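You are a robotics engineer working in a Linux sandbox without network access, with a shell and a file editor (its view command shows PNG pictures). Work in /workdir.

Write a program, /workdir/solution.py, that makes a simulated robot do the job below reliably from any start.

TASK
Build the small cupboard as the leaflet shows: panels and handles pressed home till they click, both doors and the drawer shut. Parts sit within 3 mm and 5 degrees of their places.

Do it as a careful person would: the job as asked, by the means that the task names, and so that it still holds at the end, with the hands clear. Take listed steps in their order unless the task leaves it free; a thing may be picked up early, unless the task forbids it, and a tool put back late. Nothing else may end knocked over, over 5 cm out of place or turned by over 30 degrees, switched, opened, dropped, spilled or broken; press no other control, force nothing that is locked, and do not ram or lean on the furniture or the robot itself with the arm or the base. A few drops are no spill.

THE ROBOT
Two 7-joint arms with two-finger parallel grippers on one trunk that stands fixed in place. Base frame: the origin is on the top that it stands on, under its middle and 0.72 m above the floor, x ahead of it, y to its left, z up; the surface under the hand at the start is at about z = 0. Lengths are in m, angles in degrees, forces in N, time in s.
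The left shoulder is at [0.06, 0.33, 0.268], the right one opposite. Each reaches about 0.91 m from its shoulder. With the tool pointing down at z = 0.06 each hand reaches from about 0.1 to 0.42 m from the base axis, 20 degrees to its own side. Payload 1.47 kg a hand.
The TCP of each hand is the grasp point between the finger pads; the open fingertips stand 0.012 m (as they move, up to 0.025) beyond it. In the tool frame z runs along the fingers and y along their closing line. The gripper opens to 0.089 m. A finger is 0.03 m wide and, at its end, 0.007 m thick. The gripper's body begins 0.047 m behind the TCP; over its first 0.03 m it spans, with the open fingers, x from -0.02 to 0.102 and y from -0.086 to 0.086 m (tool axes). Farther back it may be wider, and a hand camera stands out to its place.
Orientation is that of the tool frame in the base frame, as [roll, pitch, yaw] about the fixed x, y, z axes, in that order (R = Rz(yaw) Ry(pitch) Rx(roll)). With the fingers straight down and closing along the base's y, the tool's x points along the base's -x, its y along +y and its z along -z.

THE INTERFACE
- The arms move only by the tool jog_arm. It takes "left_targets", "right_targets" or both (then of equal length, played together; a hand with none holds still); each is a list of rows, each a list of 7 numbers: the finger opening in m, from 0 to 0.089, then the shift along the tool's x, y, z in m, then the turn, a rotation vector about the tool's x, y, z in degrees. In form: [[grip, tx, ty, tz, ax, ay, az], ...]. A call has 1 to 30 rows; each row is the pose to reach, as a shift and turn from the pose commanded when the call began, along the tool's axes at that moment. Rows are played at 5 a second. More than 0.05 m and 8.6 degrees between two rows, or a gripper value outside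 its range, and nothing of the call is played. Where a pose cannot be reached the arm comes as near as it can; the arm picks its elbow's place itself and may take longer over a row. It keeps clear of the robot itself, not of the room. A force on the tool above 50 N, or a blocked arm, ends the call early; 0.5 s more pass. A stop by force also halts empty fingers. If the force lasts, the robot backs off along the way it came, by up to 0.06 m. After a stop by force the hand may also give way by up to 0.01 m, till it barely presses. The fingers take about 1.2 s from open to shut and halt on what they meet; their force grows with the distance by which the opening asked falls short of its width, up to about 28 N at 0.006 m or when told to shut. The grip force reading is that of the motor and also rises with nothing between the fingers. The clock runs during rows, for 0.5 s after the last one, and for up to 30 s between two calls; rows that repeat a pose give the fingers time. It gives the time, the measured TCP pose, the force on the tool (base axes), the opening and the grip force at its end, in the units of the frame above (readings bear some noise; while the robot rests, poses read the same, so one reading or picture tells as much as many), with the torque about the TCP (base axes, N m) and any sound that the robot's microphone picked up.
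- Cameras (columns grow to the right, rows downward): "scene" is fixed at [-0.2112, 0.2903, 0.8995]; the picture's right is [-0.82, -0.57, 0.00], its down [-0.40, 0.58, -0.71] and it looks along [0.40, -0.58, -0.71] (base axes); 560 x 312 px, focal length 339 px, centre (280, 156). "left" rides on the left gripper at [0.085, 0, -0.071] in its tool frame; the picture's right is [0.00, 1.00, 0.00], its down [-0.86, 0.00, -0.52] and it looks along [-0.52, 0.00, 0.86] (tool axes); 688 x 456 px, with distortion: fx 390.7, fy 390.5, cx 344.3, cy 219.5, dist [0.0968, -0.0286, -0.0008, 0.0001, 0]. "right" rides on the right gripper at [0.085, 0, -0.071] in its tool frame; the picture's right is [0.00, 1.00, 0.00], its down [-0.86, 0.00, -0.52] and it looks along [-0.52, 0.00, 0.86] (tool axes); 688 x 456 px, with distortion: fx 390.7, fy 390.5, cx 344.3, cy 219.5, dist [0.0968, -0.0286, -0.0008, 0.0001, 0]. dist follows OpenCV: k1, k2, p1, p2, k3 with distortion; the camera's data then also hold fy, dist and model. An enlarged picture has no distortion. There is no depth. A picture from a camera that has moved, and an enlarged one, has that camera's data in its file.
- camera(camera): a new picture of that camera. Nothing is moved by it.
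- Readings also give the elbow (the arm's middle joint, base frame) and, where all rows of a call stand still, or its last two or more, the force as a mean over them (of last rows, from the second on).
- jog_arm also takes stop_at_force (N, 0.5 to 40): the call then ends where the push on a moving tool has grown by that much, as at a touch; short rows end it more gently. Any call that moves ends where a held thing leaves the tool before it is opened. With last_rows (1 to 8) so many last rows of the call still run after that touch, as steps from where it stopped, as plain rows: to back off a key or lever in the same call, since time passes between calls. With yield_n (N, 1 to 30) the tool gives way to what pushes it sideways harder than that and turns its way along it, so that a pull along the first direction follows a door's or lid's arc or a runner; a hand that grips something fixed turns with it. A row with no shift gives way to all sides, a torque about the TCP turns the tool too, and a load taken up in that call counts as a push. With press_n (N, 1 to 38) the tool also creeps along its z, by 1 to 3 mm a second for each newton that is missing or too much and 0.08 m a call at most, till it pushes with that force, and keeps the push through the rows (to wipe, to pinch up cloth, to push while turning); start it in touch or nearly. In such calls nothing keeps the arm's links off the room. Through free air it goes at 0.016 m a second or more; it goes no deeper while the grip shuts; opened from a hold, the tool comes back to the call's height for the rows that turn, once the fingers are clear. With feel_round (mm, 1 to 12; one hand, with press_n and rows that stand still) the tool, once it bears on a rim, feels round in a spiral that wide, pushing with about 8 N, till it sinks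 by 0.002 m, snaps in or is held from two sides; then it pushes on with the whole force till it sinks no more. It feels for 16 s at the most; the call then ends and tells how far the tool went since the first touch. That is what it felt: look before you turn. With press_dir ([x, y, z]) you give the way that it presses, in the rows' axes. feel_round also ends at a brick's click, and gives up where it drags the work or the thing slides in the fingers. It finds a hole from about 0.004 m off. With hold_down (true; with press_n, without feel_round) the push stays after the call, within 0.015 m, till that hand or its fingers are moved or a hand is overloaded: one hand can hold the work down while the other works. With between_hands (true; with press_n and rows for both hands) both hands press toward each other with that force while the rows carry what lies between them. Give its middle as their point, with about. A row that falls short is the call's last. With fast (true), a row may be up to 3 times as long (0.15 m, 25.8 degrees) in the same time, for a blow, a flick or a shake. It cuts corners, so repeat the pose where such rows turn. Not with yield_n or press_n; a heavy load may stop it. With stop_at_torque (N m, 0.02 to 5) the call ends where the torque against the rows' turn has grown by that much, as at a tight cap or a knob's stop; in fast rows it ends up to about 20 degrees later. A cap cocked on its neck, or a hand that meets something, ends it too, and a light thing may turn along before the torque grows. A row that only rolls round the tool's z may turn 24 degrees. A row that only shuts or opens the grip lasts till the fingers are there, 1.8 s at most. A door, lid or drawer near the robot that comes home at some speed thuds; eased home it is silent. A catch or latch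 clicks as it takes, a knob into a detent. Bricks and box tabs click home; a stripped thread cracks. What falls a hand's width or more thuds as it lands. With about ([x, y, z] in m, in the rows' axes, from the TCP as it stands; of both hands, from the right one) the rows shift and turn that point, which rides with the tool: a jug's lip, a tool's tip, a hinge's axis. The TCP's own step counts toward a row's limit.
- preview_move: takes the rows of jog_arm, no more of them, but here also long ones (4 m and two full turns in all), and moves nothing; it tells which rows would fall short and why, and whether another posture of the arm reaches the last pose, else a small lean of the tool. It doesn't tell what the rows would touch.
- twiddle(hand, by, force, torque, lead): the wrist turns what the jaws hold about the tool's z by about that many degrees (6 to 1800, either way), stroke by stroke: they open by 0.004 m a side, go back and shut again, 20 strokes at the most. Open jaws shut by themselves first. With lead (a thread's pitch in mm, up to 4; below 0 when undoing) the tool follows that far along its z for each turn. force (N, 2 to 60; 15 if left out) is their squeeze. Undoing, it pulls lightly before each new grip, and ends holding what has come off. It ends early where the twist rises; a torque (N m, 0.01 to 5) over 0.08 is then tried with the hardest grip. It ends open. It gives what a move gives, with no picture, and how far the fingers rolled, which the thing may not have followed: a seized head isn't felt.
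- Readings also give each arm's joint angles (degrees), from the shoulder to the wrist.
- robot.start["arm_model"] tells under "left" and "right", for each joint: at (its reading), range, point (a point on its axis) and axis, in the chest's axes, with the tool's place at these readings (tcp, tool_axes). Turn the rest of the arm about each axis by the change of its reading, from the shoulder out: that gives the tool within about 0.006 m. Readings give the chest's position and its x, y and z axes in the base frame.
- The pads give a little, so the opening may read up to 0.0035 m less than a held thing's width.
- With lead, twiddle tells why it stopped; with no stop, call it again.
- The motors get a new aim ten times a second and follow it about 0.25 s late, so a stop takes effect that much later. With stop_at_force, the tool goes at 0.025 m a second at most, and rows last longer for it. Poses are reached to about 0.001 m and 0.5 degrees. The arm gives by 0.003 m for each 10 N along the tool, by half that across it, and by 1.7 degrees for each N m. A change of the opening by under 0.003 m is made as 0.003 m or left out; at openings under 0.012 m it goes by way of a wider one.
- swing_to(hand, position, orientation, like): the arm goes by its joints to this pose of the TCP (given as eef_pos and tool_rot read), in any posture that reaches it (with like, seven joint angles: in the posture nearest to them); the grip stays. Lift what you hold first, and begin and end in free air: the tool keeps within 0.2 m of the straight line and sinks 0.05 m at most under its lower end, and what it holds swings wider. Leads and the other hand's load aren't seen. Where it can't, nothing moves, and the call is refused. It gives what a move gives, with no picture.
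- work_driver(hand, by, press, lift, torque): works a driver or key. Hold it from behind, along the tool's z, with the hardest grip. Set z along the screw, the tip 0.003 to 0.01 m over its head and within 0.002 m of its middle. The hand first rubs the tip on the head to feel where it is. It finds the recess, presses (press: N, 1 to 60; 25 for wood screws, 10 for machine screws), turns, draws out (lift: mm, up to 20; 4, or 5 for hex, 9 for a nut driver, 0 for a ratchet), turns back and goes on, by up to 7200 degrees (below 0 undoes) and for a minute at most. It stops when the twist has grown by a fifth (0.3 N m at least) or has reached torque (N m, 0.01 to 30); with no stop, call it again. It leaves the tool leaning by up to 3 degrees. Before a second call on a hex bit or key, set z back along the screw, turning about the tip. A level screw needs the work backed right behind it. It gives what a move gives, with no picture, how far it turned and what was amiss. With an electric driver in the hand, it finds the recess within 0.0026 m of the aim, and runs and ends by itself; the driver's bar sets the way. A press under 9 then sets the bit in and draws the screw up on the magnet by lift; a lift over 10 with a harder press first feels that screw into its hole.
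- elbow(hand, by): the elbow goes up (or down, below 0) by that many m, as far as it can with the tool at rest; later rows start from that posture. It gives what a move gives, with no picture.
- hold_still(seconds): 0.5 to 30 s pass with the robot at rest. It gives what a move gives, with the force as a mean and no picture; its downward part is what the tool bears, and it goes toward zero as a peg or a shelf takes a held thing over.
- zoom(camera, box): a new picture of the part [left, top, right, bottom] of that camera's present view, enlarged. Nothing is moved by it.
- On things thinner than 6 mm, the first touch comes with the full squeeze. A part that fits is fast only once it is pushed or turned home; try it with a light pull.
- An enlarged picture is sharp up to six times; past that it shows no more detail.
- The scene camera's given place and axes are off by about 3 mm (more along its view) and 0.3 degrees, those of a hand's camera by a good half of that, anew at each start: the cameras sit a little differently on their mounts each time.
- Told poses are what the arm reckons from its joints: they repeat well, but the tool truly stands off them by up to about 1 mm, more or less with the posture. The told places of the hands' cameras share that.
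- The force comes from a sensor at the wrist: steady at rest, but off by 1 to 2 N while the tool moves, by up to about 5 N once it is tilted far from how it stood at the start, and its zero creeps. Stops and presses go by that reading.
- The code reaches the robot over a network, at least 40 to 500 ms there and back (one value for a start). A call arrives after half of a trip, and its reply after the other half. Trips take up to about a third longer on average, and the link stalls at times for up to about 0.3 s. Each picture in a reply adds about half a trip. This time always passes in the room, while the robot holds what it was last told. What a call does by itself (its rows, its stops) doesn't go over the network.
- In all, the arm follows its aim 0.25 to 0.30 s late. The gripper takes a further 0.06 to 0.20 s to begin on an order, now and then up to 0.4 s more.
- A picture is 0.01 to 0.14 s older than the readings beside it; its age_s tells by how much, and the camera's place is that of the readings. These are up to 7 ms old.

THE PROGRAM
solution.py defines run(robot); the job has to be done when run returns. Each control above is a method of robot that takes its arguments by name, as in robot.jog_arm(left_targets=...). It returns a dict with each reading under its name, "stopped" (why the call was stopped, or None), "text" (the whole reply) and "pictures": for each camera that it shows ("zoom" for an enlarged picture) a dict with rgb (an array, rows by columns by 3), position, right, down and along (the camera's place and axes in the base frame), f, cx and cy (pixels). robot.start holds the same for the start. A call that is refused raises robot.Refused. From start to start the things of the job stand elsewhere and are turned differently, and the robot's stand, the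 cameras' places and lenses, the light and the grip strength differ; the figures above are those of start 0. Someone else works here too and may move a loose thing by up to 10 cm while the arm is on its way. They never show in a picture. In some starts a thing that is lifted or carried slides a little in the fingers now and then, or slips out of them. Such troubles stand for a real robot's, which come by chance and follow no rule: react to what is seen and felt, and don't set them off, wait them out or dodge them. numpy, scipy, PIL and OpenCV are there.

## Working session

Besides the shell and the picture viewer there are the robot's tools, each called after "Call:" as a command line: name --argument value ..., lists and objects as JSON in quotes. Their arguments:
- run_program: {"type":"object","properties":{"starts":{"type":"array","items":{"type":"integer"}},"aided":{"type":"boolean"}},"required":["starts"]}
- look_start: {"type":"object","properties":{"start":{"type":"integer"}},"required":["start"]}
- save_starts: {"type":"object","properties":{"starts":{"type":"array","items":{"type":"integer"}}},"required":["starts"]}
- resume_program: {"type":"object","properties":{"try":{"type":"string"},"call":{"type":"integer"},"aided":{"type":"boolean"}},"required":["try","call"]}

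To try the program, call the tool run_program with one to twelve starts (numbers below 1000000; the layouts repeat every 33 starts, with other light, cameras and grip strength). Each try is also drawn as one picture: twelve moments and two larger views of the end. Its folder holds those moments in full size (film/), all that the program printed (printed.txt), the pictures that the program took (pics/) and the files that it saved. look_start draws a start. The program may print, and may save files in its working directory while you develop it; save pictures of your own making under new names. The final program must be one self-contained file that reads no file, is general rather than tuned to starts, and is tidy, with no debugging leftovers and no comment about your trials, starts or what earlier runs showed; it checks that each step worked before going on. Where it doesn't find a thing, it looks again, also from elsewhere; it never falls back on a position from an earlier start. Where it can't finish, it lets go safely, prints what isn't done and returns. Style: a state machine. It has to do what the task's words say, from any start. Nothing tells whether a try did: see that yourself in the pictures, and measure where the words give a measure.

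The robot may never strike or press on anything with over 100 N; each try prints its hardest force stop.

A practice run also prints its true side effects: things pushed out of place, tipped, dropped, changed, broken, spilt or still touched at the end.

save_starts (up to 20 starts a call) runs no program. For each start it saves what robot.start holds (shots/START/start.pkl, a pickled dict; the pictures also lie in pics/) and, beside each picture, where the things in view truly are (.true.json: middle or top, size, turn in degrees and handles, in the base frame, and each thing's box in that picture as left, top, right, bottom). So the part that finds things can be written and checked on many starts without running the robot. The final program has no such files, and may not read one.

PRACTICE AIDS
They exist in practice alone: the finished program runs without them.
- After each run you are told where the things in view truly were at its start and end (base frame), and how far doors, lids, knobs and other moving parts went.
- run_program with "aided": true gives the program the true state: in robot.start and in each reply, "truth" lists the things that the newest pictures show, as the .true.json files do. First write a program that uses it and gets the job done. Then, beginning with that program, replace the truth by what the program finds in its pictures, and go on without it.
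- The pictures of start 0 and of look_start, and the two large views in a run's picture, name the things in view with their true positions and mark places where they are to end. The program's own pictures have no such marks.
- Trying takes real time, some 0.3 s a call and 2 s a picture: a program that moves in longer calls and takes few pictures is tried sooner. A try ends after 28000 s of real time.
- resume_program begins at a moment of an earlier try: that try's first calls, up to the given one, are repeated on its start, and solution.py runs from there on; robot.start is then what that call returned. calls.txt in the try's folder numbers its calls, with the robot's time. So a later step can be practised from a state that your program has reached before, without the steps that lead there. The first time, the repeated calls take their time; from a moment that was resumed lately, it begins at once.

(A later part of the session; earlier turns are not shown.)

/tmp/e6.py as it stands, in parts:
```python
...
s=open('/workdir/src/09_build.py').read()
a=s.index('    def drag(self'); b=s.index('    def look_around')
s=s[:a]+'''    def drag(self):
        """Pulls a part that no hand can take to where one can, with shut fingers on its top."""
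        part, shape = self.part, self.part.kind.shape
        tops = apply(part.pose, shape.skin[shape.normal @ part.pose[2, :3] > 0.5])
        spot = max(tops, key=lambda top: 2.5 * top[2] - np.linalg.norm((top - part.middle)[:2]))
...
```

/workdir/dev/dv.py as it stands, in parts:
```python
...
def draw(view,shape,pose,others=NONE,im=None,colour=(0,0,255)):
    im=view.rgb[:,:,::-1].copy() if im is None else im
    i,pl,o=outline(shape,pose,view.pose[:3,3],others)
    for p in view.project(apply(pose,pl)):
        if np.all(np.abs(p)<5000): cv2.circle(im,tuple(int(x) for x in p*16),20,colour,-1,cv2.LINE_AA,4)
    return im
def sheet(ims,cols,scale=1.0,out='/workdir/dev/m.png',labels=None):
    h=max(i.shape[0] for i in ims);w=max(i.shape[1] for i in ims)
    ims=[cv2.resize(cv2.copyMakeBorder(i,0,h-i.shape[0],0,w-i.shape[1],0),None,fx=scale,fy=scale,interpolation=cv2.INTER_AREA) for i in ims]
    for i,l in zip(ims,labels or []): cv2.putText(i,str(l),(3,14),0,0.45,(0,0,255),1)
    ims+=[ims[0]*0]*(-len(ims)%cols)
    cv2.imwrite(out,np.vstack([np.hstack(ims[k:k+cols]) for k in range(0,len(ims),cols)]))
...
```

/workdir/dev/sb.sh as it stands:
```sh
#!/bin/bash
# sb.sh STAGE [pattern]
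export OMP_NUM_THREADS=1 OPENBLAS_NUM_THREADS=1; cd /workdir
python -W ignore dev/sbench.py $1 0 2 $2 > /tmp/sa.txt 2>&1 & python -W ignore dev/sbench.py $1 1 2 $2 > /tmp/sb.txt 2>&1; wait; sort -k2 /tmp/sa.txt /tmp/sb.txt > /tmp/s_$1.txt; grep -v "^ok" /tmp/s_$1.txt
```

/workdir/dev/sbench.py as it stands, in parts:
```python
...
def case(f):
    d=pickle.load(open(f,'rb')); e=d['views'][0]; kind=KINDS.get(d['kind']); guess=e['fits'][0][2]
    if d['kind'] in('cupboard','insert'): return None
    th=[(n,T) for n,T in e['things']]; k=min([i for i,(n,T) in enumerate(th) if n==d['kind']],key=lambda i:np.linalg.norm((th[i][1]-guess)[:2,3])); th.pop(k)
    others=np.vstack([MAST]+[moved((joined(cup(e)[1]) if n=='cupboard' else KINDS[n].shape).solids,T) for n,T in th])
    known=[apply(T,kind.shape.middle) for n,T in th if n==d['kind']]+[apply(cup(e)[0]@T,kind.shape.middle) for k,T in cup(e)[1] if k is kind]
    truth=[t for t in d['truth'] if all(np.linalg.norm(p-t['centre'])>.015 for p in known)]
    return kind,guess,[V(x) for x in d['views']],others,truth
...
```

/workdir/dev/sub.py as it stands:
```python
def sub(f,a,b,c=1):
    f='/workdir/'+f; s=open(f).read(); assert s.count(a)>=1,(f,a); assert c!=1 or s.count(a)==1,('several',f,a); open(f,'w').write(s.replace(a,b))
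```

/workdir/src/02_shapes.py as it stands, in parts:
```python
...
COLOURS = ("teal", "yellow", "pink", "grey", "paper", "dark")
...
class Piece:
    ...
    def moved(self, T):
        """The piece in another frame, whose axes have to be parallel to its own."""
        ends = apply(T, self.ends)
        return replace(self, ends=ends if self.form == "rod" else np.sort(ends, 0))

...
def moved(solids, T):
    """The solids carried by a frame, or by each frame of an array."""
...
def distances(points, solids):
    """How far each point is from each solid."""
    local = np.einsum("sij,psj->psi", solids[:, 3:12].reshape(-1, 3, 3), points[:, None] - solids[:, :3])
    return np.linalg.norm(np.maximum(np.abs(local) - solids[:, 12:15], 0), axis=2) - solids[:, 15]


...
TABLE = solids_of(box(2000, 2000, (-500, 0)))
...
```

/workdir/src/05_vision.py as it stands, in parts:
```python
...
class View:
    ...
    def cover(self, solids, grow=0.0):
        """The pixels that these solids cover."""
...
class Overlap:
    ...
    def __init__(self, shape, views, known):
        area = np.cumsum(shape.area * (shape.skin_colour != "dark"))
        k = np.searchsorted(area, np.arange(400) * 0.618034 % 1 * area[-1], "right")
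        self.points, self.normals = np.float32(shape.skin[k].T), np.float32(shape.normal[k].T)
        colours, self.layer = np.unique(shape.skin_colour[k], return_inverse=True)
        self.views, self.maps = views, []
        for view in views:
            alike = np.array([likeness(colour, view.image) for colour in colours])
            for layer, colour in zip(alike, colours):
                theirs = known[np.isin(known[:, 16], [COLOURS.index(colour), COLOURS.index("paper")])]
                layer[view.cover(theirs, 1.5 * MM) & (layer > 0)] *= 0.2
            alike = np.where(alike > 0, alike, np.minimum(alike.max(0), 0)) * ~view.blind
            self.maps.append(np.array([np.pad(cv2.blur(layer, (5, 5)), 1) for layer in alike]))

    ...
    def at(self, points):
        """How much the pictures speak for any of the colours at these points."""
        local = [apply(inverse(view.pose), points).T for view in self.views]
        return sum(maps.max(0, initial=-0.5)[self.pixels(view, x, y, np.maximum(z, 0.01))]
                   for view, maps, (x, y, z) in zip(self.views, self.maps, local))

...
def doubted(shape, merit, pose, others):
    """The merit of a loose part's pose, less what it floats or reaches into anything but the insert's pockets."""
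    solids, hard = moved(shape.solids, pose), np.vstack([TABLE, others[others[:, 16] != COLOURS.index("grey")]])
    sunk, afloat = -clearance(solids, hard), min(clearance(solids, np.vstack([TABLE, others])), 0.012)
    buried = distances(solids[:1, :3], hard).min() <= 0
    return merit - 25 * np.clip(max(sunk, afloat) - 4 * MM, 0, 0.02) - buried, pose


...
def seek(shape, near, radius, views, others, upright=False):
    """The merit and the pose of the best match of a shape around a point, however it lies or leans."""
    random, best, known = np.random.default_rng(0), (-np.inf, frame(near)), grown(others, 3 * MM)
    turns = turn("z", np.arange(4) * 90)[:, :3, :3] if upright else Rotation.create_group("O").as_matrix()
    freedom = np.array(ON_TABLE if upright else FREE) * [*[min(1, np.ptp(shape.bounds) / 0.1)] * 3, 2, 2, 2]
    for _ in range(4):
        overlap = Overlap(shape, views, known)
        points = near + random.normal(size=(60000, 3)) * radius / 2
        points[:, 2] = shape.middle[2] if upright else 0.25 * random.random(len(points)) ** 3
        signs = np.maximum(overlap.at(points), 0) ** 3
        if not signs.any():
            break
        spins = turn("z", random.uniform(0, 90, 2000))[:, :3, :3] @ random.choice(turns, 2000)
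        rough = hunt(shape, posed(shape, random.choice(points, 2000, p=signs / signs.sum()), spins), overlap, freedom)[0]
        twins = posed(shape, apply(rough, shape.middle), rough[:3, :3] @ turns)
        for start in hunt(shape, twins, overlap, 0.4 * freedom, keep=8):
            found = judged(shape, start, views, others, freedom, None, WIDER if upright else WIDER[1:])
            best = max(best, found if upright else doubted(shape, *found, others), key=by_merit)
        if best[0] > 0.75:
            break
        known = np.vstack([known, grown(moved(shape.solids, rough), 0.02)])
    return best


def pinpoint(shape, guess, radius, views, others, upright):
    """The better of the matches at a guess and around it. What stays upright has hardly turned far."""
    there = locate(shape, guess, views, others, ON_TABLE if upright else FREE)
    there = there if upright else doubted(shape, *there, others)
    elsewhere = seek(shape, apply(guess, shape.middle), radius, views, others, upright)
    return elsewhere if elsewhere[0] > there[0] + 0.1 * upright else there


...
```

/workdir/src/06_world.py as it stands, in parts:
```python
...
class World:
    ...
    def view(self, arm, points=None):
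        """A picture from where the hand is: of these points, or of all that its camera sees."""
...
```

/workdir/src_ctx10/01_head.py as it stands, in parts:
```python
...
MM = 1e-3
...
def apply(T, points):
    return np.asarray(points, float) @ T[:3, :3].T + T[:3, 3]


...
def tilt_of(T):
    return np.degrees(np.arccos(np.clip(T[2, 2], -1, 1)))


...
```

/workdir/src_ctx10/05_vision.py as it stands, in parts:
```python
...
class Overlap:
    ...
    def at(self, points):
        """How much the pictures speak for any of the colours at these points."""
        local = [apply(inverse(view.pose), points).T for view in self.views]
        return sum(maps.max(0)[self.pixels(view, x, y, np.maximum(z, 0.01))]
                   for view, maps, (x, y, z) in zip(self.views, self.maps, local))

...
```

```bash
cd /workdir; cat > dev/t48.py <<'E'
exec(open('/workdir/dev/sbench.py').read().split("if __name__=='__main__' and len(sys.argv)>3")[0])
kind,guess,views,others,truth=case('/workdir/dev/searches/%s.pkl'%sys.argv[1]); shape=kind.shape; print(np.int32(guess[:3,3]*1000),truth)
_hunt=hunt; _doubted=doubted
def hunt(*a,**k):
    r=_hunt(*a,**k); print('hunt',len(a[1]),np.int32(apply(r[0],shape.middle)*1000),int(tilt_of(r[0])),'%.3f'%a[2](np.array(r[:1]))[0]); return r
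def doubted(shape,m,T,o):
    r=_doubted(shape,m,T,o); print('   %.2f>%.2f'%(m,r[0]),np.int32(apply(T,shape.middle)*1000),int(tilt_of(T)),end=';'); return r
m,T=pinpoint(shape,guess,float(sys.argv[2]),views,others,False)
ims=[]
for v in views:
    im=v.rgb[:,:,::-1].copy(); draw(v,shape,T,im=im,colour=(0,0,255)); ims.append(im)
sheet(ims,3,.6)
E
python -W ignore dev/t48.py 036_276_020 .25; echo; python -W ignore dev/t48.py 036_280_090 .25 | grep -o "hunt.*"; python -W ignore dev/t48.py 036_276_020 .25 >/dev/null
```

```text
[494 262  34] [{'name': 'tall back panel', 'centre': [0.463, 0.252, 0.067], 'size': [0.174, 0.01, 0.116], 'yaw': -77.0, 'tilt': 41, 'foot_top_z': [0.018, 0.115]}, {'name': 'tall back panel', 'centre': [0.208, 0.082, 0.008], 'size': [0.174, 0.01, 0.116], 'yaw': -105.0, 'tilt': 89, 'foot_top_z': [0.0, 0.015]}]
hunt 8 [456 249  58] 56 0.709
   0.66>0.16 [461 251  65] 49;hunt 2000 [450 248  41] 75 0.653
hunt 24 [450 248  41] 75 0.653
   0.57>0.07 [453 249  52] 69;   0.58>0.08 [453 249  52] 69;   0.53>0.03 [453 248  50] 106;   0.52>0.02 [453 248  50] 106;   0.38>-0.12 [416 257  38] 95;   0.27>-0.23 [451 253  33] 94;   0.48>0.14 [415 246  20] 84;   0.36>-0.14 [451 248  48] 73;hunt 2000 [310 630  28] 71 0.481
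hunt 24 [310 630  28] 71 0.481
   0.57>0.57 [310 631  21] 88;   0.59>-0.91 [299 637  -1] 75;   0.55>0.18 [302 636   4] 80;   0.62>0.62 [305 637   9] 90;   0.34>0.21 [337 631  47] 124;   0.36>-0.07 [337 652  47] 127;   0.55>0.05 [312 615  27] 36;   0.54>0.04 [311 615  30] 145;hunt 2000 [453 249  60] 123 0.213
hunt 24 [454 250  61] 57 0.215
   0.58>0.08 [456 250  57] 60;   0.57>0.07 [458 251  61] 124;   0.60>0.10 [460 251  64] 129;   0.58>0.08 [456 250  57] 60;   0.49>-0.01 [451 249  45] 104;   0.46>-0.04 [451 250  47] 74;   0.47>-0.03 [451 250  52] 110;   0.39>0.32 [460 258  98] 100;hunt 2000 [454 250  60] 54 0.213
hunt 24 [454 250  61] 55 0.214
   0.59>0.09 [459 251  62] 53;   0.57>0.07 [459 251  62] 125;   0.58>0.08 [459 251  63] 126;   0.60>0.10 [459 250  61] 55;   0.52>0.02 [451 249  50] 83;   0.47>-0.03 [451 250  45] 105;   0.45>-0.05 [448 250  50] 110;   0.41>0.34 [453 257  84] 92;
hunt 8 [ 257 -125  223] 48 -0.407
hunt 2000 [169 -18 273] 57 0.010
hunt 24 [168 -19 266] 122 0.036
hunt 2000 [ 110 -292   46] 126 0.001
hunt 24 [ 109 -292   46] 126 0.001
hunt 2000 [  80 -279   26] 158 0.000
hunt 24 [  92 -276   45] 83 0.001
hunt 2000 [313   2  52] 55 -0.181
hunt 24 [313   2  52] 55 -0.180
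```

View /workdir/dev/m.png

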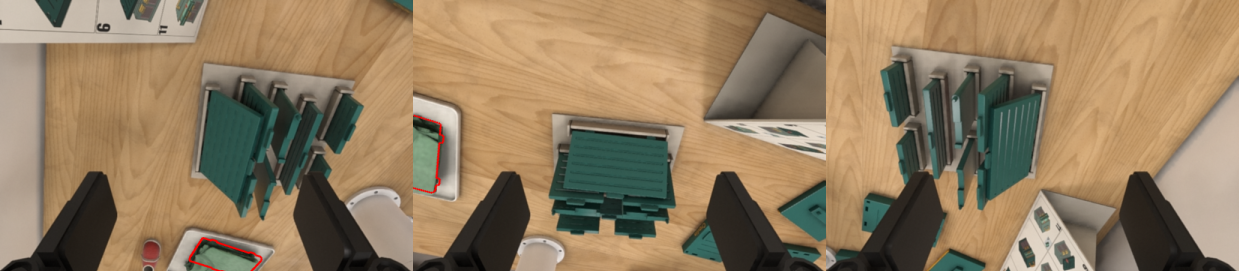

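```bash
cd /workdir; cat > /tmp/e2.py <<'E'
exec(open('/workdir/dev/sub.py').read())
sub('src/05_vision.py','''    """The merit of a loose part's pose, less what it floats or reaches into anything but the insert's pockets."""
    solids, hard = moved(shape.solids, pose), np.vstack([TABLE, others[others[:, 16] != COLOURS.index("grey")]])
''','''    """The merit of a loose part's pose, less what it floats or reaches into other things. The insert is hollow
    and what stands in it gives way, so these may be reached into."""
    racked = distances(others[:, :3] * [1, 1, 0], others[others[:, 16] == COLOURS.index("grey")]).min(1, initial=1) < MM
    solids, hard = moved(shape.solids, pose), np.vstack([TABLE, others[~racked]])
''')
sub('src/05_vision.py','''            alike = np.where(alike > 0, alike, np.minimum(alike.max(0), 0)) * ~view.blind
''','''            against = np.minimum(alike.max(0), 0) * np.where(view.cover(known), 0.3, 1)
            alike = np.where(alike > 0, alike, against) * ~view.blind
''')
sub('src/05_vision.py','''maps.max(0, initial=-0.5)''','''maps.max(0)''')
sub('src/05_vision.py','''            best = max(best, found if upright else doubted(shape, *found, others), key=by_merit)
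''','''            best = max(best, found if upright else doubted(shape, *found, others),
                       key=lambda match: match[0] - 0.1 * np.linalg.norm(apply(match[1], shape.middle) - near) / radius)
''')
E
python /tmp/e2.py; time dev/sb.sh find;
```

```text
BAD 036_269_039 door handle     q0.33 err416 dt 84  7s
BAD 036_269_054 door handle     q0.51 err419 dt143  6s
BAD 036_280_160 drawer          q0.53 err894 dt 60  9s
TOTAL 38 40 172s
TOTAL 42 43 187s
real	3m8.820s
user	5m35.675s
sys	0m3.015s
```

```bash
cd /workdir; time dev/sb.sh confirm;  grep -E "q0\.[0-6]" /tmp/s_confirm.txt| grep ^ok
```

```text
BAD 036_267_035 door handle     q0.50 err 15 dt180  11s
BAD 036_269_033 door handle     q0.59 err  0 dt  0 absent 13s
BAD 036_280_154 drawer          q0.42 err  2 dt  1  16s
TOTAL 39 41 361s
TOTAL 45 46 385s
ok  028_115_044 door handle     q0.51 err  0 dt  0 absent 17s
ok  034_253_036 door handle     q0.22 err  0 dt  0 absent 11s
ok  036_269_042 door handle     q0.39 err  0 dt  0 absent 13s
ok  036_269_056 door handle     q0.00 err  0 dt  0 absent 5s
ok  036_277_045 door handle     q0.68 err  1 dt  0  10s
ok  036_280_099 carrying handle q0.39 err  0 dt  0 absent 12s
ok  036_280_102 carrying handle q0.37 err  0 dt  0 absent 11s
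ok  036_280_105 carrying handle q0.46 err  0 dt  0 absent 12s
ok  036_280_114 carrying handle q0.44 err  0 dt  0 absent 13s
ok  036_280_117 carrying handle q0.40 err  0 dt  0 absent 12s
ok  036_280_120 carrying handle q0.40 err  0 dt  0 absent 12s
ok  036_280_145 drawer          q0.61 err  2 dt  1  16s
ok  036_280_163 drawer          q0.39 err  0 dt  0 absent 13s
ok  036_288_051 shelf           q0.45 err  0 dt  0 absent 14s
real	6m26.626s
user	11m49.951s
sys	0m3.958s
```

```bash
cd /workdir; python -W ignore dev/t48.py 036_280_154 .06 | head -5 | cut -c1-420
```

```text
[ 597 -540    7] [{'name': 'small drawer', 'centre': [0.591, -0.544, 0.057], 'size': [0.174, 0.124, 0.054], 'yaw': 126.0, 'tilt': 117, 'foot_top_z': [-0.01, 0.124]}, {'name': 'small drawer', 'centre': [0.578, -0.545, 0.055], 'size': [0.174, 0.124, 0.054], 'yaw': 153.0, 'tilt': 122, 'foot_top_z': [-0.012, 0.122]}]
hunt 8 [ 595 -543   50] 57 0.704
   0.82>0.37 [ 595 -542   52] 56;hunt 2000 [ 594 -543   55] 55 0.652
hunt 24 [ 594 -543   52] 58 0.672
   0.82>0.37 [ 595 -542   52] 56;   0.88>0.49 [ 592 -544   56] 116;   0.20>-0.28 [ 596 -542   73] 123;   0.27>-0.12 [ 602 -546   75] 63;   0.16>-0.34 [ 598 -541   43] 19;   0.12>0.01 [ 602 -555   88] 105;   0.02>-0.48 [ 591 -544   51] 141;   0.22>0.13 [ 596 -543   86] 107;hunt 2000 [ 595 -542   51] 56 0.164
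```

View /workdir/dev/m.png

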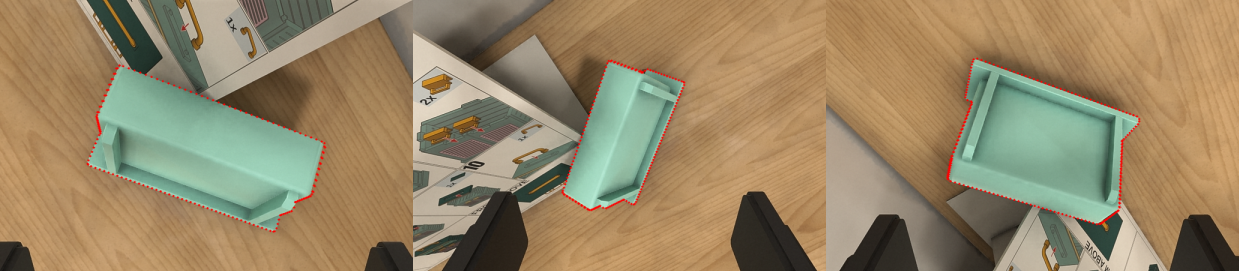

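```bash
cd /workdir; wc -l src/*.py dev/hooks.py
```

```text
   124 src/01_head.py
   186 src/02_shapes.py
   270 src/03_arm.py
   203 src/04_parts.py
   437 src/05_vision.py
   202 src/06_world.py
   285 src/07_sight.py
   258 src/08_plan.py
   541 src/09_build.py
   183 dev/hooks.py
  2689 total
```

```bash
cd /workdir; cat src/01_head.py src/02_shapes.py
```

```text
"""Builds the small cupboard in the order of its leaflet, with two arms and their hand cameras."""
from collections import Counter
from contextlib import suppress
from dataclasses import dataclass, field, replace
from functools import cache
from itertools import permutations, product

import cv2
import numpy as np
from scipy.ndimage import uniform_filter1d
from scipy.optimize import least_squares
from scipy.spatial import ConvexHull
from scipy.spatial.transform import Rotation

MM = 1e-3
UP = np.array([0.0, 0.0, 1.0])


class Trouble(Exception):
    """A step did not work out."""
    weight = 1


class Impasse(Trouble):
    """A trouble that another try is unlikely to mend."""
    weight = 4


class Refusal(Trouble):
    """The robot does not make a move."""


class Slip(Exception):
    """A load has left the fingers, which ends whatever was under way."""
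    weight = 1


# ---------------------------------------------------------------- frames (4 x 4 matrices)

def frame(position=(0, 0, 0), rotation=None):
    T = np.eye(4)
    T[:3, 3] = position
    if rotation is not None:
        T[:3, :3] = rotation
    return T


def shift(x=0.0, y=0.0, z=0.0):
    return frame((x, y, z))


def mm(x=0.0, y=0.0, z=0.0):
    return shift(x * MM, y * MM, z * MM)


def turn(axis, degrees):
    """A turn about one axis; an array of angles gives an array of frames."""
    angle = np.radians(degrees)
    i, j = {"x": (1, 2), "y": (2, 0), "z": (0, 1)}[axis]
    T = np.zeros(np.shape(angle) + (4, 4)) + np.eye(4)
    T[..., i, i] = T[..., j, j] = np.cos(angle)
    T[..., j, i] = np.sin(angle)
    T[..., i, j] = -T[..., j, i]
    return T


def flat(x, y, yaw, z=0.0):
    return shift(x, y, z) @ turn("z", yaw)


def twist(v):
    """The frame of a shift and a rotation vector."""
    return frame(v[:3], cv2.Rodrigues(np.array(v[3:6], float))[0])


def inverse(T):
    return frame(-T[:3, :3].T @ T[:3, 3], T[:3, :3].T)


def apply(T, points):
    return np.asarray(points, float) @ T[:3, :3].T + T[:3, 3]


def rotation_vector(T):
    return Rotation.from_matrix(T[:3, :3]).as_rotvec()


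def yaw_of(T):
    return np.degrees(np.arctan2(T[1, 0], T[0, 0]))


def tilt_of(T):
    return np.degrees(np.arccos(np.clip(T[2, 2], -1, 1)))


def euler_angles(T):
    """Roll, pitch and yaw in degrees."""
    rest = turn("z", -yaw_of(T)) @ T
    return [*np.degrees(np.arctan2([-rest[1, 2], -rest[2, 0]], [rest[1, 1], rest[0, 0]])).tolist(), float(yaw_of(T))]


def gap(A, B):
    """Distance (m) and angle (degrees) between two frames."""
    cosine = (np.trace(A[:3, :3].T @ B[:3, :3]) - 1) / 2
    return np.linalg.norm(A[:3, 3] - B[:3, 3]), np.degrees(np.arccos(np.clip(cosine, -1, 1)))


def line(A, B, step=0.03):
    """Evenly spaced frames that lead from A to B, without A."""
    distance, angle = gap(A, B)
    count = int(max(1, np.ceil(distance / step), np.ceil(angle / 6)))
    spin = rotation_vector(inverse(A) @ B)
    return [frame(A[:3, 3] + share * (B[:3, 3] - A[:3, 3]), A[:3, :3] @ cv2.Rodrigues(share * spin)[0])
            for share in np.arange(1, count + 1) / count]


def wrap(degrees):
    return (degrees + 180) % 360 - 180


def unit(v):
    return v / np.maximum(np.linalg.norm(v, axis=-1, keepdims=True), 1e-12)


# ---------------------------------------------------------------- shapes (given in mm)

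COLOURS = ("teal", "yellow", "pink", "grey", "paper", "dark")


@dataclass
class Piece:
    """A box or flat rectangular hole between two corners, or a round rod between two ends."""
    form: str
    colour: str
    ends: np.ndarray
    radius: float

    def moved(self, T):
        """The piece in another frame, whose axes have to be parallel to its own."""
        ends = apply(T, self.ends)
        return replace(self, ends=ends if self.form == "rod" else np.sort(ends, 0))

    def solid(self):
        """Middle, three axes, three half sizes, a rounding and the colour's number, as one row."""
        a, b = self.ends
        if self.form == "rod":
            form = np.r_[axes_along(b - a).ravel(), max(np.linalg.norm(b - a) / 2 - self.radius, 0), 0, 0, self.radius]
        else:
            form = np.r_[np.eye(3).ravel(), (b - a) / 2, 0]
        return np.r_[(a + b) / 2, form, COLOURS.index(self.colour)]

    def spokes(self, count):
        """Directions all around a rod."""
        _, u, v = axes_along(self.ends[1] - self.ends[0])
        angles = np.arange(count)[:, None] * 2 * np.pi / count
        return np.cos(angles) * u + np.sin(angles) * v

    def corners(self):
        """Points whose hull is about the piece."""
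        if self.form == "rod":
            return (self.ends[:, None] + self.radius * self.spokes(12)).reshape(-1, 3)
        return corners_of(self.ends)

    def skin(self, pitch):
        """Points all over the faces, each with its normal and the area that it stands for."""
        a, b = self.ends
        if self.form == "rod":
            points = between(a, b, pitch)
            for point, spoke in product(points, self.spokes(6)):
                yield point + self.radius * spoke, spoke, self.radius * np.linalg.norm(b - a) / len(points)
            return
        lines = [between(p, q, pitch) for p, q in zip(a, b)]
        cell = (b - a) / [len(line) for line in lines]
        for k, side in product(range(3), (0, 1)) if self.form == "box" else [(2, 1)]:
            for point in product(*lines[:k], [self.ends[side, k]], *lines[k + 1:]):
                yield point, np.eye(3)[k] * (2 * side - 1), cell[k - 1] * cell[k - 2]

    def edges(self, pitch):
        """Points along the edges, each with its tangent, the normals of the faces that meet there, its
        rounding and its form."""
        if self.form == "rod":
            axis = unit(self.ends[1] - self.ends[0])
            for end, side in zip(self.ends, (-1, 1)):
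                for point in between(*self.ends, pitch):
                    yield point, axis * side, UP, UP, self.radius, "rod"
                for spoke in self.spokes(int(2 * np.pi * self.radius / pitch)):
                    yield end + self.radius * spoke, np.cross(axis, spoke), axis * side, spoke, 0.0, "box"
        elif self.form == "hole":
            ring = corners_of(self.ends)[[6, 2, 0, 4]]
            for a, b in zip(ring, np.roll(ring, -1, 0)):
                for point in between(a, b, pitch * 0.6):
                    yield point, unit(a - b), UP, UP, 0.0, "hole"
        else:
            inner, axes = self.ends + [[self.radius], [-self.radius]], np.eye(3)
            for k, i, j in product(range(3), (0, 1), (0, 1)):
                u, v = (k + 1) % 3, (k + 2) % 3
                a, b = inner.copy()
                a[u] = b[u] = inner[i, u]
                a[v] = b[v] = inner[j, v]
                for point in between(a, b, pitch):
                    yield point, axes[k], axes[u] * (2 * i - 1), axes[v] * (2 * j - 1), self.radius, "box"


def between(a, b, pitch):
    """The middles of the equal stretches from a to b."""
    return np.linspace(a, b, 2 * max(1, round(np.linalg.norm(b - a) / pitch)) + 1)[1::2]


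def axes_along(direction):
    return np.linalg.svd([direction])[2]


def box(x, y, z, colour="teal", bevel=0.8):
    """A box by its three ranges; a single number stands for a range around zero."""
    ranges = [sorted(r) if np.ndim(r) else (-r, r) for r in (x, y, z)]
    return Piece("box", colour, np.array(ranges, float).T * MM, bevel * MM)


def rod(a, b, radius, colour="teal"):
    return Piece("rod", colour, np.array([a, b], float) * MM, radius * MM)


def hole(x, y, z, half_x, half_y, colour="dark"):
    return Piece("hole", colour, np.array([[x - half_x, y - half_y, z], [x + half_x, y + half_y, z]]) * MM, 0.0)


def corners_of(bounds):
    return np.array([[bounds[i, 0], bounds[j, 1], bounds[k, 2]] for i, j, k in product((0, 1), repeat=3)])


def solids_of(*pieces):
    return np.array([p.solid() for p in pieces if p.form != "hole"])


class Shape:
    """A rigid set of pieces, with points on their edges and faces for matching it to pictures."""

    def __init__(self, *pieces, pitch=4.0):
        self.pieces = pieces
        self.solids = solids_of(*pieces)
        rows = [(*edge, p.colour) for p in pieces for edge in p.edges(pitch * MM)]
        (self.point, self.tangent, self.face_a, self.face_b,
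         self.radius, self.form, self.colour) = map(np.array, zip(*rows))
        skin = [np.array(column) for column in zip(*[(*s, p.colour) for p in pieces for s in p.skin(2 * pitch * MM)])]
        outside = distances(skin[0] + 0.2 * MM * skin[1], self.solids).min(1) > 0
        self.skin, self.normal, self.area, self.skin_colour = (column[outside] for column in skin)
        self.extent = np.vstack([p.corners() for p in pieces])
        self.bounds = np.array([self.extent.min(0), self.extent.max(0)])
        self.corners = corners_of(self.bounds)
        self.middle = self.bounds.mean(0)


# ---------------------------------------------------------------- distances between solids

def moved(solids, T):
    """The solids carried by a frame, or by each frame of an array."""
    T = np.reshape(T, (-1, 1, 4, 4))
    R = np.swapaxes(T[..., :3, :3], -1, -2)
    result = np.zeros((len(T), 1, 1)) + solids
    result[..., :3] = (solids[:, None, :3] @ R)[..., 0, :] + T[..., :3, 3]
    result[..., 3:12] = (solids[:, 3:12].reshape(-1, 3, 3) @ R).reshape(len(T), -1, 9)
    return result.reshape(-1, 17)


def grown(solids, margin):
    return solids + np.reshape(margin, (-1, 1)) * np.eye(17)[15]


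def lowest(solids):
    return np.min(solids[:, 2] - np.sum(np.abs(solids[:, 5:12:3]) * solids[:, 12:15], 1) - solids[:, 15])


def distances(points, solids):
    """How far each point is from each solid."""
    local = np.einsum("sij,psj->psi", solids[:, 3:12].reshape(-1, 3, 3), points[:, None] - solids[:, :3])
    return np.linalg.norm(np.maximum(np.abs(local) - solids[:, 12:15], 0), axis=2) - solids[:, 15]


def clearance(a, b, enough=0.04):
    """The smallest gap between two sets of solids, below zero where they overlap."""
    reach_a, reach_b = (np.linalg.norm(s[:, 12:15], axis=1) + s[:, 15] for s in (a, b))
    i, j = np.nonzero(np.linalg.norm(a[:, None, :3] - b[:, :3], axis=2) < reach_a[:, None] + reach_b + enough)
    if not len(i):
        return enough
    a, b = a[i], b[j]
    A, B = a[:, 3:12].reshape(-1, 3, 3), b[:, 3:12].reshape(-1, 3, 3)

    def closest(s, axes, p):
        local = np.einsum("kij,kj->ki", axes, p - s[:, :3])
        return s[:, :3] + np.einsum("kij,ki->kj", axes, np.clip(local, -s[:, 12:15], s[:, 12:15]))

    on_b = closest(b, B, closest(a, A, closest(b, B, a[:, :3])))
    crossed = np.cross(A[:, :, None], B[:, None]).reshape(-1, 9, 3)
    ways = unit(np.concatenate([A, B, crossed, (on_b - closest(a, A, on_b))[:, None]], 1) + 1e-9)
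    gaps = np.abs(ways @ (b - a)[:, :3, None])
    for s, axes in ((a, A), (b, B)):
        gaps -= np.abs(ways @ np.swapaxes(axes, 1, 2)) @ s[:, 12:15, None] + s[:, 15, None, None]
    return min(enough, gaps.max(1).min())


TABLE = solids_of(box(2000, 2000, (-500, 0)))


def settled(shape, pose, others):
    """The pose let down till the shape touches the table or one of the other solids."""
    while (room := clearance(moved(shape.solids, pose), np.vstack([TABLE, others]))) > 0.3 * MM:
        pose = shift(z=-room) @ pose
    return pose
```

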